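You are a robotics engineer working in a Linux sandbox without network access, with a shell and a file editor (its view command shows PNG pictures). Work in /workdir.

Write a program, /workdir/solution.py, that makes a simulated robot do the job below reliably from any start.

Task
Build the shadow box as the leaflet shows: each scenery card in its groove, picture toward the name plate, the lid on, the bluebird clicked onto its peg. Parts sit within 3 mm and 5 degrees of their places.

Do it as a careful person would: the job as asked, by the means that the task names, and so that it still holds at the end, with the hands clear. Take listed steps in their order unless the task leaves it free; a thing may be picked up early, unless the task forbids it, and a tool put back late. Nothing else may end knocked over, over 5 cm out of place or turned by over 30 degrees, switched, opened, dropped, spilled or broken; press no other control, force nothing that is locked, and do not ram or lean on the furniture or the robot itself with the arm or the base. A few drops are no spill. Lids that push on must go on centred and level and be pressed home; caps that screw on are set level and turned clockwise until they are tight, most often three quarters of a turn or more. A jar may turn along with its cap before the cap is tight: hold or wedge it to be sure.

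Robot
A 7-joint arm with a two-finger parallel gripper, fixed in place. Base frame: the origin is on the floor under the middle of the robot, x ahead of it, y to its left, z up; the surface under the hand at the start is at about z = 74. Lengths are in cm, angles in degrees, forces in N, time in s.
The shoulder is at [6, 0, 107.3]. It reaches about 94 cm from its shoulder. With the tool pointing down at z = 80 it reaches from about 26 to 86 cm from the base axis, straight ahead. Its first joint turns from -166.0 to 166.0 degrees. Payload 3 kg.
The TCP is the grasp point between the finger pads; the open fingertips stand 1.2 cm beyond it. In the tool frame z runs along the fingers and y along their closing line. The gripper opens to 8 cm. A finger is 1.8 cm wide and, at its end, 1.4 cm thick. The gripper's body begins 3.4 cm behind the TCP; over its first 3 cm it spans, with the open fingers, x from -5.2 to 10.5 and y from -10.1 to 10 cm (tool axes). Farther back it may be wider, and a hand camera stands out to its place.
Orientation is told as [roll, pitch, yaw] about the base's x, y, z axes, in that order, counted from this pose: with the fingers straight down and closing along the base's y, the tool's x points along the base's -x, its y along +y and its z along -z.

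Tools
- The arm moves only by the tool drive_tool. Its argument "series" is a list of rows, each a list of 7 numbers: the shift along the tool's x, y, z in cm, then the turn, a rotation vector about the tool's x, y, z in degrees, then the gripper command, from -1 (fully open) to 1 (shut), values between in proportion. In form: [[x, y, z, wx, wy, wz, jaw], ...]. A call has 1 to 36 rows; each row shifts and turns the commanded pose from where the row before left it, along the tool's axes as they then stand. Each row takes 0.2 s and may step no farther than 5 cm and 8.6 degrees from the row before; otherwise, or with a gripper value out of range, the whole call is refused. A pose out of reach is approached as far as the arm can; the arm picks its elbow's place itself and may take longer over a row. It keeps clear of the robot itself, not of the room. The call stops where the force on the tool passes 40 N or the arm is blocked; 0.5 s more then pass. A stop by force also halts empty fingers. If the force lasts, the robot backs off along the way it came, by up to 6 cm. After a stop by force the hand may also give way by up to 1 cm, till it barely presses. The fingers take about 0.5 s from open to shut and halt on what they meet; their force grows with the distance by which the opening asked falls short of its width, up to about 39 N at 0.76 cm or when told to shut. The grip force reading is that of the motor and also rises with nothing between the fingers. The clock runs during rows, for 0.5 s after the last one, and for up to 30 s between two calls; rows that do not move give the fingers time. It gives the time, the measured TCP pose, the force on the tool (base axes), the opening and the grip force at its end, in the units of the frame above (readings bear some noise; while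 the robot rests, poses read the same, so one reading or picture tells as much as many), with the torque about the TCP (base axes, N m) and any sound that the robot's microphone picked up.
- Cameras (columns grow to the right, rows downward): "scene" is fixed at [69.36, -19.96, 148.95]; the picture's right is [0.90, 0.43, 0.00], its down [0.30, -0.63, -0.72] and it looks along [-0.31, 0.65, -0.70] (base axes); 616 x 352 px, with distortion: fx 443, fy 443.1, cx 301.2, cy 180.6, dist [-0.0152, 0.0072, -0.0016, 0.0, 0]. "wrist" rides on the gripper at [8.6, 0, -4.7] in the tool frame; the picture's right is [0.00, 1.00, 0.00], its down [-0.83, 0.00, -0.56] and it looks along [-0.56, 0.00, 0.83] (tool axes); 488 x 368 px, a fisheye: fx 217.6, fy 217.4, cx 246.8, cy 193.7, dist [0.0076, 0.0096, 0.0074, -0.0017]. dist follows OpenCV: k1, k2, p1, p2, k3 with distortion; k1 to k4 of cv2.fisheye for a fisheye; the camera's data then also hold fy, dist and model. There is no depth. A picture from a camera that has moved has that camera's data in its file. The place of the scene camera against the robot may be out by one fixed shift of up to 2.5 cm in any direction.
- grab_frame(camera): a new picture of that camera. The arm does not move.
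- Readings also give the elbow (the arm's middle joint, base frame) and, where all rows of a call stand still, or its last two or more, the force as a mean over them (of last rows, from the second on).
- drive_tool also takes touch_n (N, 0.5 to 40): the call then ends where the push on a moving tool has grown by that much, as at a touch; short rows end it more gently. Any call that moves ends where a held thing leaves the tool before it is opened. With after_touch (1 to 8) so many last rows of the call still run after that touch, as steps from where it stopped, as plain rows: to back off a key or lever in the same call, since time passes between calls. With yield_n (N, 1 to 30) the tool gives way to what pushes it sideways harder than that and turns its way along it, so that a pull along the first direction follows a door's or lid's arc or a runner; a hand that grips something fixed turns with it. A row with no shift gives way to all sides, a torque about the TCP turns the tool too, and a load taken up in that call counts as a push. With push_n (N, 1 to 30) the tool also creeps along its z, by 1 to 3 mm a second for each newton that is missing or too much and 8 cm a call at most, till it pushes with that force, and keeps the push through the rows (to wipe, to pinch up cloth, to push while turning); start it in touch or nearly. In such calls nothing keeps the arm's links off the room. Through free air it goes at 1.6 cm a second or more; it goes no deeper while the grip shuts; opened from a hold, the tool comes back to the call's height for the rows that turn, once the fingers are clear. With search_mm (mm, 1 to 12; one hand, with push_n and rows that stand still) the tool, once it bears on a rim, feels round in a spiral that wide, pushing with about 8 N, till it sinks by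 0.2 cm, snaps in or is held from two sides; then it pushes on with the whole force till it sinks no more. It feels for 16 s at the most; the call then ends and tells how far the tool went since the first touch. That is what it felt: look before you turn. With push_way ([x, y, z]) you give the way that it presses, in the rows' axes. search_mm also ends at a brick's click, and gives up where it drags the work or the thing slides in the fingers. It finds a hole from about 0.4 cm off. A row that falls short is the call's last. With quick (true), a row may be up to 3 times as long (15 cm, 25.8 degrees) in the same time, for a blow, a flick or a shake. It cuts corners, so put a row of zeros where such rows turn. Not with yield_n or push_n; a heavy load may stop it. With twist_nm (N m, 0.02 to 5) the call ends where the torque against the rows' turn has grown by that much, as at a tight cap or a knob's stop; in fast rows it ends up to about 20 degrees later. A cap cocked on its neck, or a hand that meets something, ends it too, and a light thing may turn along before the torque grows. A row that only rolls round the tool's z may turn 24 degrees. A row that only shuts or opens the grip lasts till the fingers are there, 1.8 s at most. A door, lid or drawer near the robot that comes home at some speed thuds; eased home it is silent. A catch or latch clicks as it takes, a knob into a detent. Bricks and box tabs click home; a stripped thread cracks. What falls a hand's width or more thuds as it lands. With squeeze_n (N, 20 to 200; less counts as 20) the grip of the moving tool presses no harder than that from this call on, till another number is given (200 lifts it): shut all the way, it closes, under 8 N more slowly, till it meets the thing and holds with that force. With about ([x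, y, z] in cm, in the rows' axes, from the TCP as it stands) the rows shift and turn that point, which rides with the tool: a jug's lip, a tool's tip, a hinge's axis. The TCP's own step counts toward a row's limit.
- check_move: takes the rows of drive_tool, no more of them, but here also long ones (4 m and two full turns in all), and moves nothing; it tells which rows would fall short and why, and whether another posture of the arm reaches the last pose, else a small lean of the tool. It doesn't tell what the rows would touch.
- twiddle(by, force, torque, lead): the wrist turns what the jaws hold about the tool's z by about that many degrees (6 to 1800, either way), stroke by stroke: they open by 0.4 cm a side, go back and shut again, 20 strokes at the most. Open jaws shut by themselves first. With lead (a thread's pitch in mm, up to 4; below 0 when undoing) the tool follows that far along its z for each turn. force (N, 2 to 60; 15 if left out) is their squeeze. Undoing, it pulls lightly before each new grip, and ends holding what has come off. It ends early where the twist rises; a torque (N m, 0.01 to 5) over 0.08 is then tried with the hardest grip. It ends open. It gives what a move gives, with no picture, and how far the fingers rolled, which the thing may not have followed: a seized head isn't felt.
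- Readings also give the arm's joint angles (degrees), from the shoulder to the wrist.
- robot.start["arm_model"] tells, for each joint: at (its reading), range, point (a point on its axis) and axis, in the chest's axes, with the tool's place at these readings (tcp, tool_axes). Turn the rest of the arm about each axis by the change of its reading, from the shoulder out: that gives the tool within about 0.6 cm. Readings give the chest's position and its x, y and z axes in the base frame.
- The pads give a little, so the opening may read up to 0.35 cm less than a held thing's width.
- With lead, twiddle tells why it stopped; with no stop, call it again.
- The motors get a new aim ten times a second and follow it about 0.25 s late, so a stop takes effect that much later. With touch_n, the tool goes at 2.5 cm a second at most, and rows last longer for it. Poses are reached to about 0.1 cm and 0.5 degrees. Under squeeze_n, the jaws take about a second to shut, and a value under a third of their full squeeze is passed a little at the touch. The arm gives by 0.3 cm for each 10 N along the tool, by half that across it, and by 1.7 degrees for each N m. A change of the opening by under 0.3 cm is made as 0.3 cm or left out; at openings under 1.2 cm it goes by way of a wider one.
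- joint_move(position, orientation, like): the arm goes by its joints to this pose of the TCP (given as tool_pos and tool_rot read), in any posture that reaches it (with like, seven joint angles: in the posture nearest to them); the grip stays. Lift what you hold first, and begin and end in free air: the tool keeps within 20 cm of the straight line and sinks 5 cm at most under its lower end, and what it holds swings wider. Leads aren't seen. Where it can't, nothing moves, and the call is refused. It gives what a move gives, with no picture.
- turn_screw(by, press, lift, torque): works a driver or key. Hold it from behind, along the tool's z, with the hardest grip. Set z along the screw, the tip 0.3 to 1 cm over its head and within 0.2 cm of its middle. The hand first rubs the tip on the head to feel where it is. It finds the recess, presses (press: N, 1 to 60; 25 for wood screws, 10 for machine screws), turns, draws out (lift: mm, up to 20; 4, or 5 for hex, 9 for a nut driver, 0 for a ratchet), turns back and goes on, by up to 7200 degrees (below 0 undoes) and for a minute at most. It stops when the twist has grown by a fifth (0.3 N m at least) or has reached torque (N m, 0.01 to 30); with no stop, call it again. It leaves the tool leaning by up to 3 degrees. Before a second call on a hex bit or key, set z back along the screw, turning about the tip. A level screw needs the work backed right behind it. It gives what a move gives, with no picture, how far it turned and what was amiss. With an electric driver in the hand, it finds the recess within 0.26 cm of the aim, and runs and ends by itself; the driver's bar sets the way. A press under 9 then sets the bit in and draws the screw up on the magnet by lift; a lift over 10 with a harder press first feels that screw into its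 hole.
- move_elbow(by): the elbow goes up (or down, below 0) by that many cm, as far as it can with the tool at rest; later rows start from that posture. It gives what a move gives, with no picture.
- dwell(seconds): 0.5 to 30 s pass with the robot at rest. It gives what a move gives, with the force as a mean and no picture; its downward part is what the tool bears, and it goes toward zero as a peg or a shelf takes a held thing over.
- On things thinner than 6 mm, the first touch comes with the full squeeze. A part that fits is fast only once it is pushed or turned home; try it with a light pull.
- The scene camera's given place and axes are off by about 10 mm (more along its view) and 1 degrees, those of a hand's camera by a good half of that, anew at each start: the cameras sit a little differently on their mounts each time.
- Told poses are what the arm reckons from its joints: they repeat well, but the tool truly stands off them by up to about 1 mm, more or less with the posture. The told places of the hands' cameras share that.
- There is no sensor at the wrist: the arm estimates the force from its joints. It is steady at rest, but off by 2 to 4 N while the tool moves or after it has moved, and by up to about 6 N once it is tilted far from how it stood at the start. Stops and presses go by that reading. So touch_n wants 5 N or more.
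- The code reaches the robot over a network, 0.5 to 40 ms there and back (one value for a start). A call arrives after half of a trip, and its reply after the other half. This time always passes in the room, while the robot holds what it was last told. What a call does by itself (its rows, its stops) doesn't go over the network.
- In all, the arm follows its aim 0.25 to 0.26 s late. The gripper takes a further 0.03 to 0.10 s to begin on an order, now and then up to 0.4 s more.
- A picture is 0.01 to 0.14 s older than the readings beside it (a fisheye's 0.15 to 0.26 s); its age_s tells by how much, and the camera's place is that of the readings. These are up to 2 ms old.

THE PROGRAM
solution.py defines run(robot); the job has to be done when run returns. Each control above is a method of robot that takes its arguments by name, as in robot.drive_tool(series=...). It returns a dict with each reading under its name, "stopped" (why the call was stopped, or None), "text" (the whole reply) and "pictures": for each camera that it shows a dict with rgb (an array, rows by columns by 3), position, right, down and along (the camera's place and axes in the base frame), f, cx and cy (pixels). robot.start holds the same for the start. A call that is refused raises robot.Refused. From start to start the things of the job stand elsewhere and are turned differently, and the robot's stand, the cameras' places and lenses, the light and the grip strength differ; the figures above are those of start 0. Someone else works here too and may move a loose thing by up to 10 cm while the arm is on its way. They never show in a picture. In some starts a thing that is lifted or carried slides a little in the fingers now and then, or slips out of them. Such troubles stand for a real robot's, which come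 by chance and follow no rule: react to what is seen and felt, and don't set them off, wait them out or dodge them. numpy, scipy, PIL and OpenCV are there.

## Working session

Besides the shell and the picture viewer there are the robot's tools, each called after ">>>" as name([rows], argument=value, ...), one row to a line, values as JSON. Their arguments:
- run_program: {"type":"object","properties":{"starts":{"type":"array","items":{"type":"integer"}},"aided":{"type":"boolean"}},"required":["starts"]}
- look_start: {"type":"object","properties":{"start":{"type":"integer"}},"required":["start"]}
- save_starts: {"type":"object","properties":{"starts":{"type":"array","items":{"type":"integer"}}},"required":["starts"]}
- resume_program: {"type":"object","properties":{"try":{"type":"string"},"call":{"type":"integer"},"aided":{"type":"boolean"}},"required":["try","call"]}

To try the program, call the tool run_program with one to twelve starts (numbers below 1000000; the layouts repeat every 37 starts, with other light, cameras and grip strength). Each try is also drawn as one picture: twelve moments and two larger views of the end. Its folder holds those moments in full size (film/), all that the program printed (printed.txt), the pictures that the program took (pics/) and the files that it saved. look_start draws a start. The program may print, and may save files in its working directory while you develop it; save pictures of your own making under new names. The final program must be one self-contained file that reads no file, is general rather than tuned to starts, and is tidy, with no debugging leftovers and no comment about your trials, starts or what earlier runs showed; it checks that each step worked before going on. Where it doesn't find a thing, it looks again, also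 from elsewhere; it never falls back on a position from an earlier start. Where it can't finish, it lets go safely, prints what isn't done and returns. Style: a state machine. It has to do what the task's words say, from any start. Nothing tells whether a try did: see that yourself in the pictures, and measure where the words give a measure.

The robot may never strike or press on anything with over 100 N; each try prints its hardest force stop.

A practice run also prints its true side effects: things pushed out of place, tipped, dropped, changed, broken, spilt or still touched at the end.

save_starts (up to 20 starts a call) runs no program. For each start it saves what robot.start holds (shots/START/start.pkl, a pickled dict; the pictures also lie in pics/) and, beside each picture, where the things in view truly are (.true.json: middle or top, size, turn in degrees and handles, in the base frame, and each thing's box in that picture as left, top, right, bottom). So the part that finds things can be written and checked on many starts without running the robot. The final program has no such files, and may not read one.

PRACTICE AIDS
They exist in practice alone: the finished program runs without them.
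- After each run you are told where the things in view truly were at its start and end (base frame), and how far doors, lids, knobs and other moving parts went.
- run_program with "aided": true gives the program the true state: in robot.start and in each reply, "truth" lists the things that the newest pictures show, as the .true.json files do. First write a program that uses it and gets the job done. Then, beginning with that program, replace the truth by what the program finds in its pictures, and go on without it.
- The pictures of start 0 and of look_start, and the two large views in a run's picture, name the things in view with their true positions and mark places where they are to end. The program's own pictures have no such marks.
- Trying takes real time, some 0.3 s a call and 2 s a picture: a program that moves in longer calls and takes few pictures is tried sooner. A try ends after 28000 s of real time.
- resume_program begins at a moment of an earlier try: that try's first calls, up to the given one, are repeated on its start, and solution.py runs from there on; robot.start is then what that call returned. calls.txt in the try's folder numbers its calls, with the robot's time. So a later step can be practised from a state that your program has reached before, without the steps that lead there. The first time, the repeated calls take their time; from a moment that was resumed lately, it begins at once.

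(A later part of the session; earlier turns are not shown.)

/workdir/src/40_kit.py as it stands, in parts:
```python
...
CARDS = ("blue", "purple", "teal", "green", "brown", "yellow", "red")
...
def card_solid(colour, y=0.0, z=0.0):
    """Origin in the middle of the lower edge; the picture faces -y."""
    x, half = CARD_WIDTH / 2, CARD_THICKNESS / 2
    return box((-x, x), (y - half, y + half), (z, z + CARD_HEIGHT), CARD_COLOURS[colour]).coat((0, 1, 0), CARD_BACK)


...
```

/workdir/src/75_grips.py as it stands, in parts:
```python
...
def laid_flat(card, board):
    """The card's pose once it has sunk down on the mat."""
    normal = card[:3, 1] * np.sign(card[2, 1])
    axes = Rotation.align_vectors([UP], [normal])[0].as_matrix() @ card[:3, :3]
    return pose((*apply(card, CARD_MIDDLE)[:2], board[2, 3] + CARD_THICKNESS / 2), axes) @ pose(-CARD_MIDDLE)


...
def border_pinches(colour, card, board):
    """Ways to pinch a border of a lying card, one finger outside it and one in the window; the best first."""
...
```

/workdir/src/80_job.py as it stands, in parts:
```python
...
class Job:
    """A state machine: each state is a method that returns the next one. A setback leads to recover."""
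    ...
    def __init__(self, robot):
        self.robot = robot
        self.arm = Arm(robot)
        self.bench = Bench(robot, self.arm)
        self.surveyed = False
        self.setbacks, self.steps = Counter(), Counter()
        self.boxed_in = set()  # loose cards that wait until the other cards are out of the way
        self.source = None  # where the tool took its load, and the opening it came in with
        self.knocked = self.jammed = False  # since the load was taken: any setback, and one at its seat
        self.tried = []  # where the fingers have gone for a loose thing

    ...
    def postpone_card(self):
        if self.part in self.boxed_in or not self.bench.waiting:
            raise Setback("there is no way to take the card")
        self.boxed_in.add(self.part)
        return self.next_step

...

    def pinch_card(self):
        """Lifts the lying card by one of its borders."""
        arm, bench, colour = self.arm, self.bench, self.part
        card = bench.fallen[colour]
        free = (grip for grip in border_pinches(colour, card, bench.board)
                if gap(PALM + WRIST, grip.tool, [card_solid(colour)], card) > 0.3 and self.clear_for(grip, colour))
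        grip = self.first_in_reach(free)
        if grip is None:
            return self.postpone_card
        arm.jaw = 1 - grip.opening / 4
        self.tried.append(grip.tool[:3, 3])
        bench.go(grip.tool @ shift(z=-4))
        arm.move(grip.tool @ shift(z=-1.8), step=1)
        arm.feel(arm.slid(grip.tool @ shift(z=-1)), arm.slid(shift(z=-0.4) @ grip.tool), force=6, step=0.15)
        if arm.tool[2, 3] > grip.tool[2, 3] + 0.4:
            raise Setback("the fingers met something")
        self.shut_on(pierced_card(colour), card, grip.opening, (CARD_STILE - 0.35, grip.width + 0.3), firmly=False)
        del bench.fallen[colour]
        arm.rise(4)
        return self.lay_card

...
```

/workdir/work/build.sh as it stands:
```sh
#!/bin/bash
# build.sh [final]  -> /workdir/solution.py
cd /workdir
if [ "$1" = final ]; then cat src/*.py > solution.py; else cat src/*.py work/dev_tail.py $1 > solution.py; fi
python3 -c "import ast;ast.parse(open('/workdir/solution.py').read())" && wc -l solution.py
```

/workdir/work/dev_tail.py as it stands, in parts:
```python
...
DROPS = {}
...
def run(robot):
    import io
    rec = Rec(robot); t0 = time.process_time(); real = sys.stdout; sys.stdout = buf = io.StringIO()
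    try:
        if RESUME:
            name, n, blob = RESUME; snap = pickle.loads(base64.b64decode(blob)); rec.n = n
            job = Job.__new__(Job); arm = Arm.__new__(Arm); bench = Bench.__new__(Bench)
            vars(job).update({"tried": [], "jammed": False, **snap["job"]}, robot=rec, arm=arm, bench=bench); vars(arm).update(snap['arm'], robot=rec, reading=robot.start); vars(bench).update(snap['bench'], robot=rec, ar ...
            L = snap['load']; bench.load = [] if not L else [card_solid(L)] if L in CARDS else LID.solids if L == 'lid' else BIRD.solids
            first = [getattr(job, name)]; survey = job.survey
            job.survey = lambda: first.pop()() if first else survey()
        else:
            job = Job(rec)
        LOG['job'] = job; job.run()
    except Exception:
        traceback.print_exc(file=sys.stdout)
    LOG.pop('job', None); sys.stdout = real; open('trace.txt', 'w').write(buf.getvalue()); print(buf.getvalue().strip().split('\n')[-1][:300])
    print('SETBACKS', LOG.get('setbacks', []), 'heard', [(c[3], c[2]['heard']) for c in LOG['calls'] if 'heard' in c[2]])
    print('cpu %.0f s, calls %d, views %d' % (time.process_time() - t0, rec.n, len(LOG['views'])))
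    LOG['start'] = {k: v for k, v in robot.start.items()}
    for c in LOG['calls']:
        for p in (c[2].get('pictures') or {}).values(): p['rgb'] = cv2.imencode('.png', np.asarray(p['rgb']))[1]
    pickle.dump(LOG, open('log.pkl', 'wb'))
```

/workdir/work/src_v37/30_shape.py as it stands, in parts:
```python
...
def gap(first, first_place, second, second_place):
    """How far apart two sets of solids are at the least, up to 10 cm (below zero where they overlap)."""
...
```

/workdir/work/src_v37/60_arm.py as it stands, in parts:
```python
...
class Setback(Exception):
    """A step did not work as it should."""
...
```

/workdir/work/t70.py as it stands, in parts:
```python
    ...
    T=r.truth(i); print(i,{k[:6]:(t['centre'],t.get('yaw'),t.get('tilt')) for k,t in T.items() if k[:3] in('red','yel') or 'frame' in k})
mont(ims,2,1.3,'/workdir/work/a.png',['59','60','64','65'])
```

```bash
cd /workdir; sed -n 315,405p src/80_job.py; cat src/75_grips.py
```

```text
            arm.rise(depth + 2 - height())
            raise Setback("the card does not go into its groove")
        self.let_go(NARROW)
        bench.fallen[colour] = bench.groove(colour)
        arm.rise(8)
        return self.check_card

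    def check_card(self):
        """Looks from the name plate's side for the card's picture, down in its groove."""
        arm, bench, colour = self.arm, self.bench, self.part
        above, groove = arm.tool, bench.groove(colour)
        screens = [(FRAME.solids + bench.slotted(), bench.frame)]
        for forward in (6, 4, 8):
            arm.move(pose(-forward * bench.frame[:3, 1]) @ above)
            view = bench.look()
            seen = fit(CARD_SHAPES[colour], groove, [view], (0.1, 0.05, 0.5, 0.3, 0.3, 0.3), (4, 3, 2), screens)
            front, back = face_costs(groove, [colour], [view])[:, 0]
            if seen.score > 0.5 and abs(difference(groove, seen.pose)[2]) < 0.4 and front < back:
                return self.card_done()
        raise Setback("the card is not in its groove")

    def card_done(self):
        del self.bench.fallen[self.part]
        self.tried = []
        self.bench.placed.append(self.part)
        return self.next_step

    # ---- a card that has got loose

    def find_card(self):
        bench, colour = self.bench, self.part
        self.arm.jaw = -1.0
        bench.search_card(colour, self.fresh_spin(colour))
        card = bench.fallen[colour]
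        miss = difference(bench.groove(colour), card)
        if norm(miss[:3]) < 0.4 and norm(miss[3:]) < 4:
            return self.card_done()
        for x, y in STANDS:
            miss = difference(bench.board @ shift(x, y), card)
            if abs(miss[0]) < 4.5 and norm(miss[1:3]) < 0.5 and lean_of(card) < 5:
                bench.waiting[colour] = inverse(bench.board) @ upright(bench.fallen.pop(colour))
                return self.pick_card
        return self.lift_card

    def free_face_grips(self, card):
        """The grips by the faces that have room, and that lead on to the groove."""
        arm, bench, colour = self.arm, self.bench, self.part
        return (grip for grip in face_grips(colour, card)
                if arm.reaches(bench.groove(colour) @ plain_grip(spin_of(grip.held)))
                and gap(PALM + WRIST, np.eye(4), [card_solid(colour)], grip.held) > 0.3
                and gap(finger_solids(grip.opening), grip.tool, GROUND, bench.board) > 0.1
                and all(self.clear_for(grip._replace(tool=T), colour) for T in (grip.tool, before_edge(card, grip)))
                and all(bench.hand_room(0.2, T, colour) > 0.2 for T in swing_path(card, grip)))

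    def lift_card(self):
        """Takes the loose card by its faces, if there is room for that."""
        arm, bench, colour = self.arm, self.bench, self.part
        card = bench.fallen[colour]
        grip = self.first_in_reach(self.free_face_grips(card))
        if grip is None:
            return self.drag_card if colour == "blue" else self.pinch_card
        arm.jaw = 1 - grip.opening / 4
        self.tried.append(grip.tool[:3, 3])
        before = before_edge(card, grip)
        bench.go(before @ shift(z=-4))
        arm.move(before @ shift(z=-1.5), step=1)
        if arm.feel(before, force=6, step=0.2) or arm.feel(grip.tool, force=6, step=0.2):
            raise Setback("the fingers met something")
        arm.grip(0, gently=True)
        if not SHUT < arm.width < 1.4 * grip.width + 0.3:
            arm.grip(grip.opening)
            raise Setback("the fingers did not get hold")
        arm.move(*swing_path(card, grip), step=0.5)
        self.shut_on([card_solid(colour)], arm.tool @ grip.held, grip.opening, CARD_FACES)
        self.source = grip.tool, grip.opening
        del bench.fallen[colour]
        arm.rise(3)
        return self.slot_card

    def postpone_card(self):
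        if self.part in self.boxed_in or not self.bench.waiting:
            raise Setback("there is no way to take the card")
        self.boxed_in.add(self.part)
        return self.next_step

    def drag_card(self):
        """Slides the lying card under the fingertips till it juts out over the board's edge."""
        arm, bench, colour = self.arm, self.bench, self.part
        card = bench.fallen[colour]
        lying = laid_flat(card, bench.board)
        column = [box((-CARD_WIDTH / 2, CARD_WIDTH / 2), (-3, 3), (0, CARD_HEIGHT))]


# ---------------------------------------------------------------- grips

LID_GRIP = shift(z=2.65)
BIRD_GRIP = shift(z=2.5)
CARD_FACES = (0.06, 0.4)  # the widths that the fingers may read on a card
SHUT = 0.03  # under this width the fingers hold nothing
NARROW = 1.25  # an opening at which the fingers fit between two other cards

# On a card in its stand, ever further from the plain grip: tip in the stand, way off centre, lean of the hand.
STAND_GRIPS = ((0, 0, 0), (0, 4, 12), (0, 4.5, 20), (0, 5.2, 32), (1.2, 5.4, 33), (2.2, 5.6, 34))

CARD_EDGES = (0, 90, -90, 180)
# For each skew of the fingers to a card's faces: how far the lower pad reaches past the card's edge.
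SKEWS = {0: 1.8, 15: 1.7, 25: 1.55, 35: 1.4, 45: 1.15}

Grip = namedtuple("Grip", "cost tool held opening width edge", defaults=[None])


def plain_grip(spin):
    """Straight down on the middle of a card's upper edge."""
    return CARD_TOP @ shift(z=-0.7) @ turn(z=spin) @ FLIP


def spin_of(held):
    return 180 * (held[1, 1] < 0)


def centred(held):
    """A flat thing's pose in the tool's axes once the pads have centred it and turned it parallel to themselves."""
    x, z = (held[:3, k] * (1, 0, 1) for k in (0, 2))
    return pose(held[:3, 3] * (1, 0, 1), Rotation.from_matrix(np.c_[x, np.cross(z, x), z]).as_matrix())


def is_plain(held):
    """Whether a card hangs straight from the middle of its upper edge."""
    return lean_of(held @ FLIP) < 3 and abs(inverse(held)[0, 3]) < 1.0


def by_faces(held):
    return abs(held[1, 1]) > 0.7


def lowest(solids, place):
    return apply(place, corners_of(solids))[:, 2].min()


def ground_under(points, board):
    """The level of the mat if any of the points is over it or nearly so, and else that of the table."""
    over = np.all(np.abs(apply(inverse(board), points)[:, :2]) < (BOARD_LENGTH / 2 + 0.4, BOARD_WIDTH / 2 + 0.4), axis=1)
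    return board[2, 3] - BOARD_THICKNESS * (not over.any())


def card_edge(angle):
    """The edge that is turned this far from the upper one: its middle with z outward, its length, the way across."""
    length, across = (CARD_HEIGHT, CARD_WIDTH) if angle % 180 else (CARD_WIDTH, CARD_HEIGHT)
    return pose(CARD_MIDDLE) @ turn(y=angle) @ shift(z=across / 2), length, across


def next_regrip(held):
    """How to stand a card that is held like this, and the grip to slide to: corner by corner, toward the plain one."""
    def strain(angle):
        tool = inverse(held @ card_edge(angle)[0])
        return max(-2.5 - tool[2, 3], 0) + max(lean_of(tool @ FLIP) - 50, 0) / 10 + abs(angle) / 1000

    angle = min(CARD_EDGES, key=strain)
    edge, length, across = card_edge(angle)
    way = np.copysign(1, -angle if angle % 180 else inverse(held @ edge)[0, 3])
    corner = edge @ shift(x=way * (length / 2 - 1.2), z=-0.9) @ turn(y=way * 45) @ turn(z=spin_of(held)) @ FLIP
    return shift(z=across) @ inverse(edge), corner if angle else plain_grip(spin_of(held))


def face_grips(colour, card):
    """Ways to take a loose card by its faces at an edge, the best first.

    The fingers may come at a skew from the side that looks up. As they rise, the card swings in between them.
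    """
    side, grips = 1 if card[2, 1] > 0 else -1, []
    for angle, skew, lean, offset in product(CARD_EDGES, SKEWS, (0, 15, -15, 30, -30, 45, -45), (0, 0.5, -0.5, 1, -1)):
        if lean * offset < 0:
            continue
        edge, length, _ = card_edge(angle)
        cos, sin, depth = np.cos(np.radians(skew)), np.sin(np.radians(skew)), SKEWS[skew]
        if skew and colour != "blue":
            depth = ((CARD_STILE if angle else CARD_RAIL) - 0.2) * cos - CARD_THICKNESS / 2 * sin
        width, swing = (depth * sin + CARD_THICKNESS) / cos, turn(x=-side * skew)
        cost = skew / 15 + abs(lean) / 15 + 2 * abs(offset) + abs(angle) / 25
        for opening, spin in product((max(2.4, width + 1.2),) if skew else (2.4, NARROW), (0, 180)):
            tool = (card @ edge @ shift(offset * (length / 2 - 1.1), -side * CARD_THICKNESS / 2) @ swing
                    @ shift(0, side * width / 2, -depth / 2) @ turn(y=lean) @ shift(z=1.2 - depth / 2) @ turn(z=spin) @ FLIP)
            held, tilt = centred(inverse(tool) @ card @ edge @ swing @ inverse(edge)), lean_of(tool @ FLIP)
            if tilt < 76:
                grips.append(Grip(cost + max(tilt - 45, 0) / 20 + (opening == NARROW) / 2, tool, held, opening, width, angle))
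    return sorted(grips, key=lambda grip: grip.cost)


def before_edge(card, grip):
    """The tool's pose from which the fingers slide onto the card, along its faces."""
    return pose(0.8 * (card @ card_edge(grip.edge)[0])[:3, 2]) @ grip.tool


def swing_path(card, grip):
    """The tool's poses while the card swings in between the fingers, about the edge across from them."""
    foot = (card @ card_edge(grip.edge + 180)[0])[:3, 3]
    spin = rotation_vector((grip.tool @ grip.held @ inverse(card))[:3, :3])
    return [pose(foot + rotation(share * spin) @ (grip.tool[:3, 3] - foot) + 0.5 * share * UP, grip.tool[:3, :3])
            for share in (0.25, 0.5, 0.75, 1)]


def laid_flat(card, board):
    """The card's pose once it has sunk down on the mat."""
    normal = card[:3, 1] * np.sign(card[2, 1])
    axes = Rotation.align_vectors([UP], [normal])[0].as_matrix() @ card[:3, :3]
    return pose((*apply(card, CARD_MIDDLE)[:2], board[2, 3] + CARD_THICKNESS / 2), axes) @ pose(-CARD_MIDDLE)


def ways_to_edge(card, board):
    """Shifts by which a card that lies on the mat comes to jut out over the board's edge; the shortest first."""
    for distance, heading in product(range(1, 30), range(0, 360, 15)):
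        way = distance * board[:3, :3] @ rotation((0, 0, heading))[:, 0]
        corners = apply(inverse(board) @ pose(way) @ card, card_solid(CARDS[0]).corners)
        if 1.8 < np.max(np.abs(corners[:, :2]) - (BOARD_LENGTH / 2, BOARD_WIDTH / 2)) < 3.3:
            yield way


def border_pinches(colour, card, board):
    """Ways to pinch a border of a lying card, one finger outside it and one in the window; the best first."""
    sites = [((x, 0, z), 0, CARD_STILE) for x in (-6, 6) for z in (2.6, 3.8, 5, 6.2, 7.4)]
    sites += [((x, 0, z), 2, CARD_RAIL) for x in (-4, -2, 0, 1.2, 4) for z in (0.65, 9.35)]
    normal, solids, grips = card[:3, 1] * np.sign(card[2, 1]), pierced_card(colour), []
    for (site, axis, width), lean, level in product(sites, (0, 20, -20, 35, -35, 45, -45), (True, False)):
        slope = np.degrees(np.arcsin(min(abs(card[2, axis]), 1)))
        if slope > 22 if level else not 12 < slope < 60:
            continue
        closing = unit(card[:3, axis] * (1, 1, not level))
        down = rotation(lean * closing) @ unit(closing * closing[2] - UP)
        along = np.cross(closing, down)
        slant = np.degrees(np.arcsin(along @ normal))
        tip = 1.2 * down - 0.9 * along * np.clip(slant / 10, -1, 1)
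        tool = pose(apply(card, site) - tip - 0.7 * normal, np.c_[along, closing, down])
        opening = width + 0.7
        tips = apply(tool, grid((-0.9, 0.9), (-opening / 2 - 1.4, opening / 2 + 1.4), 1.2))
        raised = max(ground_under(tips, board) - tips[:, 2].min(), 0)
        tool = shift(z=raised) @ tool
        if abs(slant) < 50 and raised < 0.75 and gap(finger_solids(opening), tool, solids, card) > 0.15:
            cost = abs(slant) / 15 + abs(lean) / 40 + norm(site - CARD_MIDDLE) / 3 + 2 * raised
            grips += [Grip(cost, T, inverse(T) @ card, opening, width) for T in (tool, tool @ turn(z=180))]
    return sorted(grips, key=lambda grip: grip.cost)


def perches(frame, card):
    """Where a card could lie across the frame's walls, with the same face up as now."""
    face = turn(z=180 * (card[2, 1] < 0))
    return [frame @ turn(z=end) @ shift(y=y, z=FRAME_HEIGHT + CARD_THICKNESS / 2) @ turn(x=90) @ face @ pose(-CARD_MIDDLE)
            for y in (-5.1, -2.5, 0, 2.5) for end in (0, 180)]


def resting(bird, held):
    """The held bird's pose, raised or lowered until it or a finger is just over level zero."""
    fingers = lowest(finger_solids(7.5), bird @ inverse(held))
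    return shift(z=-min(lowest(BIRD.solids, bird) - 0.1, fingers - 0.2)) @ bird


def standing(held, most):
    """The most upright rest that the hand can give the bird, from which it rocks onto its base; or None."""
    for tilt in sorted(range(-most, most + 1, 2), key=abs):
        bird = resting(turn(x=tilt), held)
        tool = bird @ inverse(held)
        if lowest(PALM + WRIST, tool) > 0.6 and lean_of(tool @ FLIP) < 60:
            return bird
    return None


def bird_pinches(bird, board):
    """Ways to take the lying bird.

    A hand that leans toward the head and pinches beak and tail can stand it up; any other can only move it.
    """
    along = unit(bird[:3, 0] * (1, 1, 0))
    head = np.cross(along, UP) * np.sign(np.cross(along, UP) @ bird[:3, 2])
    for middle, closing, toward, opening, widths in (((0, 0, BIRD_TIPS), along, head, 7.5, (4.0, 5.2)),
                                                     ((-0.3, 0, 1.5), head, along, 6.6, (2.4, 4.1))):
        middle = apply(bird, middle)
        for lean, side in product((-30, -15, 0, 15, 22, 28, 36, 44), (1, -1)):
            down = -np.cos(np.radians(lean)) * UP - np.sin(np.radians(lean)) * toward
            axes = np.c_[np.cross(side * closing, down), side * closing, down]
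            for height in np.arange(0.5, 1.6, 0.1):
                tool = pose(middle + height * UP, axes)
                if gap(finger_solids(opening) + finger_solids(widths[0]), tool, GROUND, board) > 0.17:
                    break
            overlap = BIRD_THICKNESS / 2 - height + np.abs(axes[2, ::2]) @ (0.9, 1.2)
            if overlap > 0.5 and lowest(PALM + WRIST, tool) > board[2, 3] + 0.6:
                held = inverse(tool) @ bird
                rest = standing(held, 18)
                cost = (abs(lean) / 30 if rest is None else lean_of(rest) / 20 - 6) - 2 * min(overlap, 1.1)
                yield Grip(cost, tool, held, opening, widths)
```

```bash
cd /workdir; cat src/70_bench.py
```

```text
# ---------------------------------------------------------------- finding the things


def colours_at(views, points, screens=()):
    """The colours of those of the points that the views show."""
    seen = [view.sample(view.pixels(points[view.shows(points, screens)])) for view in views]
    return np.vstack([np.zeros((0, 3)), *seen])


def bird_paint(rgb):
    """Masks of what looks like the bird's blue and like its orange."""
    red, blue, _ = np.moveaxis(tint(rgb), -1, 0)
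    return (blue - red > 0.55) & (blue > 0.2), (red > 0.45) & (blue < -0.3) & (rgb[..., 0] > 110)


def face_costs(card, names, views, screens=(), leans=(0,)):
    """How unlike each of the named cards this upright one looks: as it is taken to stand, and turned round."""
    references = np.array([*(np.multiply(CARD_COLOURS[colour], 0.7) for colour in names), CARD_BACK])
    faces = []
    for side in (-1, 1):
        band = grid(np.arange(-6, 6.1, 0.5), side * 0.12, (9.0, 9.3, 9.6))
        ways = [apply(inverse(card), view.eye) - (0, 0, CARD_HEIGHT) for view in views]
        facing = [view for view, way in zip(views, ways) if side * way[1] > 0.25 * norm(way)]
        samples = (colours_at(facing, apply(card @ turn(x=lean), band), screens) for lean in leans)
        costs = [np.minimum(unlikeness(colours[:, None], references), 0.7).mean(0)
                 for colours in samples if len(colours) > 10]
        faces.append(np.min(costs, axis=0) if costs else np.zeros(len(references)))
    return np.array([faces[0][:-1] + faces[1][-1], faces[1][:-1] + faces[0][-1]])


def plate_forward(frame, views):
    """Of the frame's two possible ways round, the one where the name plate's brass shows between its dark ends."""
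    def contrast(place):
        strips = [colours_at(views, apply(place, grid(np.linspace(*xs, 6), (-9.8, -9.5, -9.2), 1.25)),
                             [(FRAME_WALLS, place)]) for xs in ((-3, 3), (-5.7, -4.3), (4.3, 5.7))]
        if min(map(len, strips)) < 10:
            return 0.0
        middle, *ends = (np.median(colours[:, :2]) for colours in strips)
        return np.log(middle / max(ends))

    if abs(contrast(frame) - contrast(frame @ turn(z=180))) < 0.2:
        raise Setback("the name plate is not in sight")
    return max((frame, frame @ turn(z=180)), key=contrast)


def turned_like(place, before):
    """Of a pose and its half turn, the one nearer to how the thing stood before."""
    return max((place, place @ turn(z=180)), key=lambda T: T[:3, 0] @ before[:3, 0])


class Bench:
    """What is known of the things on the table, and the ways of looking for them."""

    def __init__(self, robot, arm):
        self.robot, self.arm = robot, arm
        self.gains, self.mount = np.ones(3), np.eye(4)
        self.board = self.frame = self.lid = self.bird = None
        self.waiting = {}  # colour: pose on the board, of the cards that are in their stands
        self.fallen = {}  # colour: last known pose, of the cards that are loose
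        self.leads = []  # where to look for the bird, the likeliest place first
        self.placed = []  # the parts that are built in
        self.load, self.held = [], np.eye(4)  # the solids in the hand, and their pose in the tool's axes

    # ---- getting about

    def cards(self):
        """The poses of the cards that are neither in the frame nor in the hand."""
        return {**{colour: self.board @ place for colour, place in self.waiting.items()}, **self.fallen}

    def obstacles(self, *but):
        things = {colour: ([card_solid(colour)], place) for colour, place in self.cards().items()}
        things.update(stands=(STAND_BULK, self.board), frame=(FRAME_SHELL + self.slotted(), self.frame),
                      lid=(LID_BULK, self.lid), bird=(BIRD_BULK, self.bird))
        return [thing for name, thing in things.items() if name not in but and thing[1] is not None]

    def slotted(self):
        """The cards that are in the frame, in its axes."""
        return [card_solid(colour, y, FRAME_FLOOR) for colour, y in zip(CARDS, GROOVES) if colour in self.placed]

    def room(self, solids, place, *but):
        """The least gap between these solids and the known things."""
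        return min(gap(solids, place, *thing) for thing in [*self.obstacles(*but), (KEEP_OUT, self.board)])

    def hand_room(self, width, tool, *but):
        """The same for the hand at this opening, with the end of the forearm."""
        knuckles = self.arm.knuckles(tool)
        clear = min(distance_to(solids, apply(inverse(place), knuckles))
                    for solids, place in [*self.obstacles(), (KEEP_OUT + GROUND, self.board)])
        return min(self.room(whole_hand(width), tool, *but), clear - self.arm.KNUCKLE_RADIUS)

    def route(self, start, target):
        tops = [apply(place, corners_of(solids))[:, 2].max() for solids, place in self.obstacles()]
        hull = np.vstack([corners_of(whole_hand(8)), (0, 0, 3), *(apply(self.held, s.corners) for s in self.load)])
        return self.arm.route(start, target, max(self.board[2, 3] + FRAME_HEIGHT, *tops) + 2.5, hull)

    def go(self, target):
        """Takes the hand and its load to the target, over everything."""
        route = self.route(self.arm.tool, target)
        if self.trespasses(route):
            raise Setback("the way leads too far from the board")
        self.arm.follow(route)

    def untwist(self):
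        """Brings a twisted arm back to its usual posture, high over the board's near half."""
        arm, rest = self.arm, apply(self.board, (0, -8, 36))
        if arm.twisted:
            with suppress(Setback):
                arm.rise(max(rest[2] - arm.tool[2, 3], 1))
            if arm.tool[2, 3] < rest[2] - 8:
                raise Setback("the hand does not get clear")
            arm.swing_to(rest)

    def trespasses(self, route):
        return any(gap(whole_hand(8), T, KEEP_OUT, self.board) < -1 for T in route[len(route) // 3:])

    def can_go(self, *targets):
        starts = [self.arm.tool, *targets]
        route = [T for start, target in zip(starts, targets) for T in self.route(start, target)]
        return not self.trespasses(route) and self.arm.manages(route)

    def mat_spots(self, margin):
        """Places on the mat that are this far inside its edges."""
        x, y = BOARD_LENGTH / 2 - margin, BOARD_WIDTH / 2 - margin
        return [self.board @ pose(point) for point in grid(np.linspace(-x, x, 27), np.linspace(-y, y, 9), 0)]

    # ---- pictures

    def look(self):
        view = View(self.robot.grab_frame(camera="wrist")["pictures"]["wrist"], self.gains)
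        self.arm.steady(view.told)
        view.mount, tool = self.mount, self.arm.tool
        view.screens = [(finger_solids(self.arm.width, 0.3) + palm_solids(0.3), tool), (self.load, tool @ self.held)]
        return view

    def look_from(self, target):
        self.go(target)
        return self.look()

    def overview(self, spin):
        spots = list(apply(self.board, BOARD_THIRDS))
        if norm(spots[0] - self.arm.tool[:3, 3]) > norm(spots[2] - self.arm.tool[:3, 3]):
            spots.reverse()
        return [self.look_from(self.arm.gaze(spot, 38, spin)) for spot in spots]

    def sweep(self):
        """Pictures of the table to either side of the hand, and one from the fixed camera."""
        views = [View(self.robot.grab_frame(camera="scene")["pictures"]["scene"], self.gains)]
        first = pose(self.robot.start["tool_pos"]) @ shift(z=6)
        for sideways in (-30, 30):
            views.append(self.look_from(first @ pose(axes=self.arm.axes_at(first[:3, 3], 0, (sideways, -20, 0)))))
        return views

    def balance(self, views):
        """Sets the colour gains so that the mat looks as it should."""
        colours = colours_at(views, apply(self.board, grid(np.arange(-40, 41), np.arange(-14, 15), 0)))
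        blue = tint(colours) @ (-1, 1, 0)
        gains = MAT / np.median(colours[blue > np.median(blue)], axis=0)
        self.gains = self.gains * gains
        for view in views:
            view.rgb *= np.float32(gains)

    # ---- the board and the cards

    def find_board(self, views):
        rough = search_board(views)
        best = best_of(fit(BOARD, rough @ turn(z=flip), views, (2, 2, 0.01, 0.01, 0.01, 3), (10, 7, 5, 3, 2))
                       for flip in (0, 180))
        best = fit(BOARD, best.pose, views, (2, 2, 0.05, 0.05, 0.05, 3), (14, 10, 7, 5, 3, 2), (), MOUNT_LEEWAY)
        if best.score < 0.3:
            raise Setback("the board is not in sight")
        self.board, self.mount = upright(best.pose), views[0].mount

    def track_board(self, views):
        def fitted(start):
            return fit(BOARD, start, views, (2, 2, 0.1, 0.1, 0.1, 3), (14, 10, 7, 5, 3, 2, 2), self.obstacles("stands"))

        seen = fitted(self.board)
        if seen.score < 0.6:
            seen = best_of([seen, fitted(seen.pose), fitted(turned_like(search_board(views), self.board))])
        self.board = upright(seen.pose)

    def sort_cards(self, colours, stands):
        """Tells which of these cards is in which of these stands."""
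        cards = [self.board @ stand for stand in stands]
        middle = np.mean([apply(card, (0, -3, CARD_HEIGHT)) for card in cards], axis=0)
        views = [self.look_from(self.arm.gaze(middle, 30, 0, sideways, 30)) for sideways in (-12, 12)]
        screens = [([card_solid(CARDS[0])], card) for card in cards]
        costs = [face_costs(card, colours, views, screens, STAND_LEANS)[0] for card in cards]
        self.waiting = {colours[k]: stands[row] for row, k in zip(*linear_sum_assignment(costs))}

    def views_of(self, point, distance, spin):
        """Pictures of the point from above and from either side, each from as near as there is room."""
        views = []
        for sideways, outward in ((0, 0), (25, 10), (-25, 10)):
            tools = (self.arm.gaze(point, distance + more, spin, sideways, outward) for more in (0, 5, 10))
            tool = next((T for T in tools if self.hand_room(8, T) > 2 and self.can_go(T)), None)
            views += [] if tool is None else [self.look_from(tool)]
        return views

    def could_rest(self, colour, card):
        """Whether the card would not float there, nor run through another thing, nor be another card."""
        body = [card_solid(colour)]
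        ground = gap(body, card, GROUND, self.board)
        others = [place for name, place in self.cards().items() if name != colour]
        others += [self.groove(name) for name in CARDS if name in self.placed]
        return (ground > -0.4 and gap(body, card, FRAME.solids, self.frame) > -0.5
                and gap(body, card, KEEP_OUT, self.board) > -1.0
                and all(gap(body, card, body, other) > -1.0 for other in others)
                and all(norm(apply(card, CARD_MIDDLE) - apply(other, CARD_MIDDLE)) > 0.6 for other in others)
                and min(ground, *(gap(body, card, *thing) for thing in self.obstacles(colour))) < 0.5)

    def sight_card(self, colour, views, spots):
        """The best fit of the loose card near these spots, be it in a stand, in a groove or anyhow."""
        before, screens = self.fallen[colour], self.obstacles(*self.fallen, "stands", "lid", "bird")
        slots = [self.board @ shift(x + along, y) for x, y in STANDS for along in (0, -1.5, 1.5, -3, 3)]
        slots += [self.groove(name) for name in CARDS]
        starts = [before, *(slot for slot in slots if norm((slot[:3, 3] - spots[0])[:2]) < 8 and self.could_rest(colour, slot))]
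        starts += [start for spot in spots for start in search_card(colour, views, self.board, spot, screens)]
        seen = [fit_loose_card(colour, start, before, views, screens) for start in starts]
        return max([Sighting(before, 0.0, 0), *(s for s in seen if self.could_rest(colour, s.pose))], key=lambda s: s.score)

    def search_card(self, colour, spin):
        """Looks for a loose card round where it was last, and then all over the board."""
        def close_sighting(card):
            middle = apply(card, CARD_MIDDLE)
            views = self.views_of(middle, 27, spin)
            return self.sight_card(colour, views, [middle]) if len(views) > 1 else Sighting(card, 0.0, 0)

        before = self.fallen[colour]
        seen = close_sighting(before)
        if seen.score < 0.5:
            seen = close_sighting(self.sight_card(colour, self.overview(spin), apply(self.board, BOARD_THIRDS)).pose)
        elif norm(apply(before, CARD_MIDDLE) - apply(seen.pose, CARD_MIDDLE)) > 8:
            seen = close_sighting(seen.pose)
        if seen.score < 0.5:
            raise Setback("the card is not in sight")
        above = gap([card_solid(colour)], seen.pose, GROUND, self.board)
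        self.fallen[colour] = shift(z=-above * (abs(above) < 0.25)) @ seen.pose

    # ---- the frame

    def groove(self, colour):
        return self.frame @ shift(0, GROOVES[CARDS.index(colour)], FRAME_FLOOR)

    def fit_frame(self, start, views, leeway=(1, 1, 0.5, 0.5, 0.5, 4)):
        """The grooves repeat, so fits that start a groove further on compete with the plain one."""
        FRAME.cover = ROUGH_FRAME.cover = self.slotted()
        screens = self.obstacles("frame", "stands", "lid", "bird")
        plain, *others = (fit(ROUGH_FRAME, start @ shift(y=y), views, leeway, (6, 4, 2), screens) for y in (0, -2.4, 2.4))
        best = best_of([plain._replace(score=plain.score + 0.04), *others])
        return fit(FRAME, best.pose, views, leeway, (3, 2, 2), screens)

    def search_frame(self, views):
        starts = search_outline(FRAME, FRAME_HEIGHT, views, self.board @ shift(x=18), 26, 20, 6)
        best = best_of(self.fit_frame(start, views) for start in starts)
        if best.score < 0.35:
            raise Setback("the frame is not in sight")
        self.frame = upright(best.pose if self.frame is None else turned_like(best.pose, self.frame))

    def calibrate(self, overview):
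        """Looks at the frame from several more sides to learn how the camera sits on the hand."""
        views = list(overview)
        for angles in ((0, 0, 0), (45, 20, 0), (45, -20, 0), (-45, 0, 20), (-135, -20, 0), (-135, 20, 0)):
            views.append(self.look_from(self.arm.gaze(apply(self.frame, (0, 0, 7)), 24, *angles)))
            single = self.fit_frame(self.frame, views[-1:])
            if single.score < 0.5 or norm(difference(self.frame, single.pose)[:3]) > 2.5:
                raise Setback("the frame is not where it was")
            joint = fit(FRAME, self.frame, views, (1, 1, 0.5, 0.3, 0.3, 3), (10, 6, 4, 2, 2), (), MOUNT_LEEWAY)
            self.frame, self.mount = joint.pose, views[0].mount
        if joint.score < 0.65:
            raise Setback("the views of the frame do not agree")
        self.frame = upright(plate_forward(self.frame, views))

    def track_frame(self, view):
        """Brings the frame's pose up to date from a close view."""
        seen = self.fit_frame(self.frame, [view], (1, 1, 0.1, 0.03, 0.03, 4))
        if seen.score < 0.55 or norm(difference(self.frame, seen.pose)[:3]) > 1.0:
            raise Setback("the frame is not where it was")
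        self.frame = upright(seen.pose)

    # ---- the lid

    def search_lid(self, views, heights):
        """Looks for the lid at these heights above the board."""
        screens = self.obstacles("lid", "bird", "stands", "frame")
        best = best_of(fit(LID, start, views, (1, 1, 0.5, 3, 3, 4), (6, 4, 3, 2), screens + self.screens_at(height))
                       for height in heights
                       for start in search_outline(LID, LID_TOP, views, self.board @ shift(z=height), 55, 22, 4,
                                                   screens + self.screens_at(height)))
        if best.score < 0.45:
            raise Setback("the lid is not in sight")
        self.lid = best.pose

    def screens_at(self, height):
        return [(FRAME_BULK, self.frame)] if height < FRAME_HEIGHT / 2 else []

    def track_lid(self, view):
        screens = self.screens_at(self.lid[2, 3] - self.board[2, 3])
        if "bird" in self.placed:
            screens = [(BIRD_BULK, self.bird)]
        seen = fit(LID, self.lid, [view], (1, 1, 0.5, 3, 3, 4), (8, 5, 3, 2, 2), screens)
        if seen.score < 0.55:
            raise Setback("the lid is not where it was")
        self.lid = seen.pose

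    def frame_under_lid(self):
        return turned_like(upright(self.lid) @ shift(z=-LID_SEAT), self.frame)

    # ---- the bird

    def bird_spots(self, views, plan, count):
        """Places on the plan where blue and orange paint lie side by side, the likeliest first."""
        total, weight = 0, 1e-6
        for view in views:
            rgb, seen = plan.picture(view, self.obstacles("bird", "stands", "lid"))
            seen = cv2.erode(np.uint8(seen), np.ones((7, 7))).astype(bool)
            blue, orange = (cv2.GaussianBlur(np.float32(seen & mask), None, 5) for mask in bird_paint(rgb))
            trust = seen / np.sum((plan.points - view.eye) ** 2, -1)
            total, weight = total + trust * blue * np.sqrt(orange + 0.002), weight + trust
        return [spot[:3, 3] for spot in peaks((total / weight)[None], plan, np.zeros(1), count, 6.0)]

    def spot_bird(self, views):
        self.leads = self.bird_spots(views, Plan(self.board @ shift(x=20, z=1), 34, 22, 0.25), 3)
        self.bird = pose(self.leads[0] - UP)
        if "lid" in self.placed:
            self.leads.insert(1, apply(self.lid, (0, 0, LID_BLOCK + 2)))
            self.leads += self.bird_spots(views, Plan(self.lid @ shift(z=LID_TOP + 0.5), 10, 11, 0.25), 1)

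    def expect_bird(self, place):
        self.bird, self.leads = place, [apply(place, (0, 0, 2))]

    def fit_bird(self, spot, views):
        """The pose of the bird near this spot, lying on either side or standing."""
        screens = self.obstacles("bird", "stands")
        normal, moment = np.zeros((3, 3)), np.zeros(3)
        for view in views:
            pixels = grid(np.arange(view.rgb.shape[1]), np.arange(view.rgb.shape[0]), 0)[:, :2]
            points = view.on_level(pixels[np.logical_or(*bird_paint(view.rgb)).ravel()], spot[2] + 0.7)
            points = points[np.linalg.norm(points - spot, axis=1) < 5]
            points = points[view.shows(points, screens)]
            if len(points) < 100:
                return Sighting(pose(spot), 0.0, 0)
            ray = unit(points.mean(0) - view.eye)
            across = np.eye(3) - np.outer(ray, ray)
            normal, moment = normal + across, moment + across @ view.eye
        middle = np.linalg.solve(normal + 0.01 * np.eye(3), moment + 0.01 * spot)
        starts = [flat(*middle, yaw) @ turn(x=tilt) @ shift(z=-2.4)
                  for yaw in range(0, 360, 20) for tilt in (BIRD_LYING, -BIRD_LYING, 0)]
        leeway = (0.5, 0.5, 0.5, 12, 12, 12)
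        rough = sorted((fit(ROUGH_BIRD, start, views, leeway, (8, 5, 3), screens) for start in starts),
                       key=lambda s: -s.score)
        return best_of(fit(BIRD, s.pose, views, leeway, (5, 3, 2, 2), screens) for s in rough[:4])

    def look_at_bird(self, spot):
        """Two close views from as far apart as the things round it allow."""
        tools = [self.arm.gaze(spot, 22, spin, sideways, outward)
                 for spin in (0, -45, -90, 45, -135) for sideways in (-15, 0, 15) for outward in (0, 15)]
        ring, back = spot + grid((-2.5, 2.5), (-2.5, 2.5), 0), inverse(self.frame)
        tools = [T for T in tools if self.arm.reaches(T) and self.hand_room(8, T, "bird") > 2
                 and not hidden(FRAME_BULK[:1], apply(back @ T, CAMERA_PLACE), apply(back, ring)).any()]

        def bother(pair):
            first, second, now = map(self.arm.roll, (*pair, self.arm.tool))
            apart = norm(apply(pair[0], CAMERA_PLACE) - apply(pair[1], CAMERA_PLACE))
            return abs(first - second) / 45 + abs(first - now) / 90 - min(apart, 14)

        pair = next((pair for pair in sorted(product(tools, tools), key=bother)[:30] if self.can_go(*pair)), None)
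        if pair is None:
            return Sighting(pose(spot), 0.0, 0)
        return self.fit_bird(spot, [self.look_from(T) for T in pair])

    def search_bird(self):
        for spot in self.leads:
            seen = self.look_at_bird(spot)
            if seen.score > 0.55:
                self.bird = seen.pose
                return
        raise Setback("the bird is not in sight")
```

```bash
cd /workdir; cp -r src work/src_v45; cat > /tmp/e1.py <<'EOF'
import sys,re; sys.path.insert(0,'/workdir/work')
from ed import edit
s=open('/workdir/src/80_job.py').read()
a=s.index('    def postpone_card(self):'); b=s.index('    def pinch_card(self):')
s=s[:a]+'''    def postpone_card(self):
        """Makes room by letting the cards in the stands go first; those that this one leans on stay longest."""
        bench, colour = self.bench, self.part
        body, cards, waiting = [card_solid(colour)], bench.cards(), set(bench.waiting)
        if not waiting:
            raise Setback("there is no way to take the card")
        props = {name for name in waiting if gap(body, cards[colour], body, cards[name]) < 0.5}
        self.postponed = self.postponed - waiting | {colour} | (props if props < waiting else set())
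        return self.next_step

'''+s[b:]
s=s.replace('self.boxed_in = set()  # loose cards that wait until the other cards are out of the way','self.postponed = set()  # cards that wait until the other cards are out of the way').replace('self.boxed_in','self.postponed')
s=s.replace('return self.drag_card if colour == "blue" else self.pinch_card','return self.postpone_card if colour == "blue" else self.pinch_card')
open('/workdir/src/80_job.py','w').write(s)
s=open('/workdir/src/75_grips.py').read()
a=s.index('def laid_flat('); b=s.index('def border_pinches(')
s=s[:a]+s[b:]
open('/workdir/src/75_grips.py','w').write(s)
EOF
python3 /tmp/e1.py; grep -n "boxed_in\|laid_flat\|ways_to_edge" src/*.py work/dev_tail.py work/t35.py
cat > work/x_blue.py <<'EOF'
import os
DROPS['blue'] = [0.12 + 0.7 * os.urandom(1)[0] / 255]
_next0 = Job.next_step
def _next(self):
    return self.withdraw if 'blue' in self.bench.placed and not self.bench.waiting or ('blue' in self.bench.placed and not self.postponed) or self.part not in CARDS else _next0(self)
Job.next_step = _next
Job.TRIES = 5
EOF
sed -i 's/vars(job).update({"tried": \[\], "jammed": False, /vars(job).update({"tried": [], "jammed": False, "postponed": set(), /' work/dev_tail.py
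for s in 0 1 2 5 7 8 9; do echo $s; grep "^==" runs/045_start$s/trace.txt | head -12 | tr '\n' ' '; echo; done; cat src/60_arm.py
```

```text
0
== [0] survey blue @0 == [1] pick_card blue @22 == [2] slot_card blue @33 == [3] recover blue @34 == [4] find_card blue @44 == [5] lift_card blue @50 == [6] drag_card blue @50 == [7] postpone_card blue @50 
1
== [0] survey blue @0 == [1] pick_card blue @22 == [2] slot_card blue @33 == [3] regrip_card blue @33 == [4] recover blue @35 == [5] find_card blue @45 == [6] lift_card blue @51 == [7] drag_card blue @51 == [8] postpone_card blue @51 
2
== [0] survey blue @0 == [1] pick_card blue @22 == [2] slot_card blue @33 == [3] regrip_card blue @33 == [4] recover blue @35 == [5] find_card blue @45 == [6] lift_card blue @66 == [7] drag_card blue @66 == [8] postpone_card blue @66 
5
== [0] survey blue @0 == [1] pick_card blue @22 == [2] slot_card blue @33 == [3] regrip_card blue @33 == [4] recover blue @35 == [5] find_card blue @45 == [6] lift_card blue @51 == [7] drag_card blue @51 == [8] postpone_card blue @51 
7
== [0] survey blue @0 == [1] pick_card blue @22 == [2] slot_card blue @33 == [3] recover blue @34 == [4] find_card blue @44 == [5] lift_card blue @50 == [6] drag_card blue @50 == [7] postpone_card blue @50 
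8
== [0] survey blue @0 == [1] pick_card blue @22 == [2] slot_card blue @33 == [3] regrip_card blue @33 == [4] recover blue @35 == [5] find_card blue @45 == [6] lift_card blue @54 == [7] drag_card blue @54 == [8] postpone_card blue @54 
9
== [0] survey blue @0 == [1] pick_card blue @22 == [2] slot_card blue @33 == [3] regrip_card blue @33 == [4] recover blue @35 == [5] find_card blue @45 == [6] lift_card blue @54 == [7] drag_card blue @54 == [8] postpone_card blue @54 


# ---------------------------------------------------------------- the arm


class Setback(Exception):
    """A step did not work as it should."""


class Arm:
    """Moves of the tool. Each is planned from the measured pose, which takes out steady errors."""

    WRIST_BACK, WRIST_ASIDE, STRETCH = 20.7, 8.8, 71.2
    ROLL_MIDDLE, ROLL_PLAY = -45.0, 168.0
    KNUCKLE_ASIDE, KNUCKLE_RADIUS = 9.7, 8.5  # the ball in which the forearm ends

    def __init__(self, robot):
        self.robot = robot
        self.sounds, self.from_camera = [], []
        self.note(robot.start)
        self.jaw = float(np.clip(1 - self.width / 4, -1, 1))
        self.shoulder = np.add(robot.start["chest position"], robot.start["arm_model"]["point"][0])

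    def note(self, reading):
        turned = Rotation.from_euler("xyz", reading["tool_rot"], degrees=True).as_matrix()
        self.reading, self.tool, self.width = reading, pose(reading["tool_pos"], turned @ DOWN), reading["width"]
        self.sounds.append(str(reading.get("heard", "")))

    def heard(self, *words):
        return any(word in sound for word in words for sound in self.sounds)

    def steady(self, camera):
        """The told pose of the wrist camera bears less noise than the tool's own reading."""
        self.from_camera.append(difference(camera, self.tool))
        self.tool = camera @ nudge(np.mean(self.from_camera, axis=0))

    # ---- reach

    def azimuth(self, point):
        return np.degrees(np.arctan2(point[1] - self.shoulder[1], point[0] - self.shoulder[0]))

    def stretch(self, T):
        """How far the wrist is from the shoulder at this pose of the tool."""
        x, y, z = apply(inverse(T), self.shoulder) + (0, 0, self.WRIST_BACK)
        return np.hypot(np.hypot(x, y) - self.WRIST_ASIDE, z)

    def roll(self, T):
        """About how far the last joint is from the middle of its range at this pose."""
        x, y, _ = apply(inverse(T), self.shoulder + 20 * UP)
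        return wrap(np.degrees(np.arctan2(-y, x)) - self.ROLL_MIDDLE)

    def knuckles(self, T):
        """Where the forearm may end at this pose of the tool, as the elbow swings."""
        x, y, _ = apply(inverse(T), self.shoulder + 20 * UP)
        middle = (*self.KNUCKLE_ASIDE * unit((x, y)), -self.WRIST_BACK)
        return np.array([apply(T @ turn(z=angle), middle) for angle in (0, 25, 50)])

    @property
    def twisted(self):
        """Whether the elbow has drifted far to one side, or the wrist has folded over."""
        angles = self.reading["joint angles"]
        return abs(angles[2]) > 60 or angles[5] < 0

    def reaches(self, *poses):
        return all(self.stretch(T) < self.STRETCH and abs(self.roll(T)) < self.ROLL_PLAY for T in poses)

    def manages(self, poses):
        """Asks the robot whether it can follow these poses from where it is."""
        rows = self.rows_through(poses[::-(len(poses) // 36 + 1)][::-1])
        return "every row is in reach" in self.robot.check_move(series=rows)["text"]

    # ---- paths

    def axes_at(self, point, spin, tilt):
        """Tool axes by their spin and their tilt from straight down, as the shoulder faces the point."""
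        return rotation((0, 0, self.azimuth(point))) @ rotation(tilt) @ rotation((0, 0, -spin)) @ DOWN

    def spin_and_tilt(self, T):
        """The reverse of axes_at; of the spins a full turn apart, the one that the last joint allows."""
        local = rotation((0, 0, -self.azimuth(T[:3, 3]))) @ T[:3, :3] @ DOWN
        _, _, z, w = Rotation.from_matrix(local).as_quat()
        joint = self.reading["joint angles"][6] if T is self.tool else self.ROLL_MIDDLE + self.roll(T)
        spin = joint + wrap(-2 * np.degrees(np.arctan2(z, w)) - joint)
        return np.r_[spin, rotation_vector(local @ rotation((0, 0, spin)))]

    def route(self, start, target, clearance, hull):
        """Up until the hull's points (in tool axes) are over the clearance, across, and down to the target."""
        first, last = (np.r_[T[:3, 3], self.spin_and_tilt(T)] for T in (start, target))
        count = int(max(norm((last - first)[:3]) / 3.5, norm((last - first)[3:]) / 7)) + 2
        across = [pose(s[:3], self.axes_at(s[:3], s[3], s[4:])) for s in np.linspace(first, last, count)]
        level = clearance - min((hull @ T[2, :3]).min() for T in across)
        for T, height in zip(across, np.linspace(max(first[2], level), max(last[2], level), count)):
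            T[2, 3] = height
        return self.lines(start, [*across, target])

    @staticmethod
    def lines(start, targets, step=3.8, swing=8.2):
        """Poses a row apart on the straight lines from the start through the targets."""
        poses = [start]
        for target in targets:
            begin = poses[-1]
            way, spin = target[:3, 3] - begin[:3, 3], difference(begin, target)[3:]
            count = int(np.ceil(max(norm(way) / step, norm(spin) / swing) - 1e-6))
            poses += [pose(begin[:3, 3] + way * t / count, begin[:3, :3] @ rotation(spin * t / count))
                      for t in range(1, count + 1)]
        return poses[1:] or [start]

    def slid(self, target, point=(0, 0, 0)):
        """The present orientation, placed so that a point (in tool axes) is where the target would put it."""
        return pose(apply(target, point) - apply(self.tool, point)) @ self.tool

    def gaze(self, point, distance, spin=0.0, sideways=0.0, outward=0.0):
        """A tool pose in reach from which the wrist camera sees the point."""
        for more in range(0, 45, 5):
            axes = self.axes_at(point, spin, (sideways, -outward - more, 0))
            T = pose(point - axes @ (CAMERA_PLACE + distance * SIGHT_LINE), axes)
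            if self.stretch(T) < self.STRETCH - 2.5:
                break
        return T

    # ---- moves

    def still(self, count):
        return [[0.0] * 6 + [self.jaw]] * count

    def rows_through(self, poses):
        return [[*map(float, difference(a, b)), self.jaw] for a, b in zip([self.tool, *poses], poses)]

    def drive(self, rows, **options):
        """Sends the rows; tells whether a touch that was asked for ended them."""
        for first in range(0, len(rows), 36):
            self.note(self.robot.drive_tool(series=rows[first:first + 36], **options))
            stopped = self.reading["stopped"]
            if stopped and "as much as was asked" in stopped:
                return True
            if stopped or "out of reach" in self.reading["text"]:
                raise Setback(stopped or "a pose is out of reach")
        return False

    def follow(self, poses):
        self.drive(self.rows_through(poses) + self.still(2))
        miss = difference(poses[-1], self.tool)
        if norm(miss[:3]) > 1.5 or norm(miss[3:]) > 4:
            raise Setback("the arm fell short of its aim")

    def move(self, *targets, step=3.8):
        self.follow(self.lines(self.tool, targets, step))

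    def rise(self, height):
        """Gently for the first stretch, where the fingers or their load are still among things."""
        gentle = self.lines(self.tool, [shift(z=min(height, 2)) @ self.tool], 0.7)
        self.follow(gentle + self.lines(gentle[-1], [shift(z=height) @ self.tool], 2.5))

    def unroll(self):
        """Turns the last joint away from its limit, if it is there."""
        roll = self.reading["joint angles"][6] - self.ROLL_MIDDLE
        if abs(roll) > self.ROLL_PLAY - 10:
            self.move(self.tool @ turn(z=-np.copysign(25, roll)))

    def swing_to(self, point):
        """Goes to the point by the joints, to end with the elbow up and the fingers down."""
        spin = np.clip(self.reading["joint angles"][6], -150, 60)
        heading = self.azimuth(point)
        self.note(self.robot.joint_move(position=list(map(float, point)), orientation=[0, 0, float(wrap(heading - spin))],
                                        like=[float(heading), 10, 0, 105, 0, 65, float(spin)]))

    def feel(self, *targets, force=8.0, step=0.5):
        """Goes straight to the targets unless something is in the way; tells whether something is.

        The force is only an estimate, so a touch counts when it comes twice at one place.
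        """
        before = None
        for _ in range(4):
            if not self.drive(self.rows_through(self.lines(self.tool, targets, step)), touch_n=force):
                return False
            if before is not None and norm(difference(before, self.tool)[:3]) < 0.25:
                break
            before, targets = self.tool, targets[-1:]
        return True

    def press(self, force):
        """Presses straight down with about this force."""
        below = shift(z=-0.8 - 0.04 * force) @ self.tool
        self.drive(self.rows_through(self.lines(self.tool, [below], 0.12)), touch_n=force)

    def seek(self, millimetres):
        """Feels round for the opening under the load, and eases off again."""
        down = [float(v) for v in -self.tool[2, :3]]
        self.note(self.robot.drive_tool(series=self.still(10), push_n=9, search_mm=millimetres, push_way=down))
        self.drive(self.rows_through([shift(z=0.25) @ self.tool]) + self.still(2))

    def grip(self, opening, gently=False):
        self.jaw = float(1 - opening / 4)
        self.drive(self.still(7 if gently else 5), squeeze_n=20 if gently else 200)
```

```bash
cd /workdir; work/build.sh /workdir/work/x_blue.py
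```

```text
2359 solution.py
```

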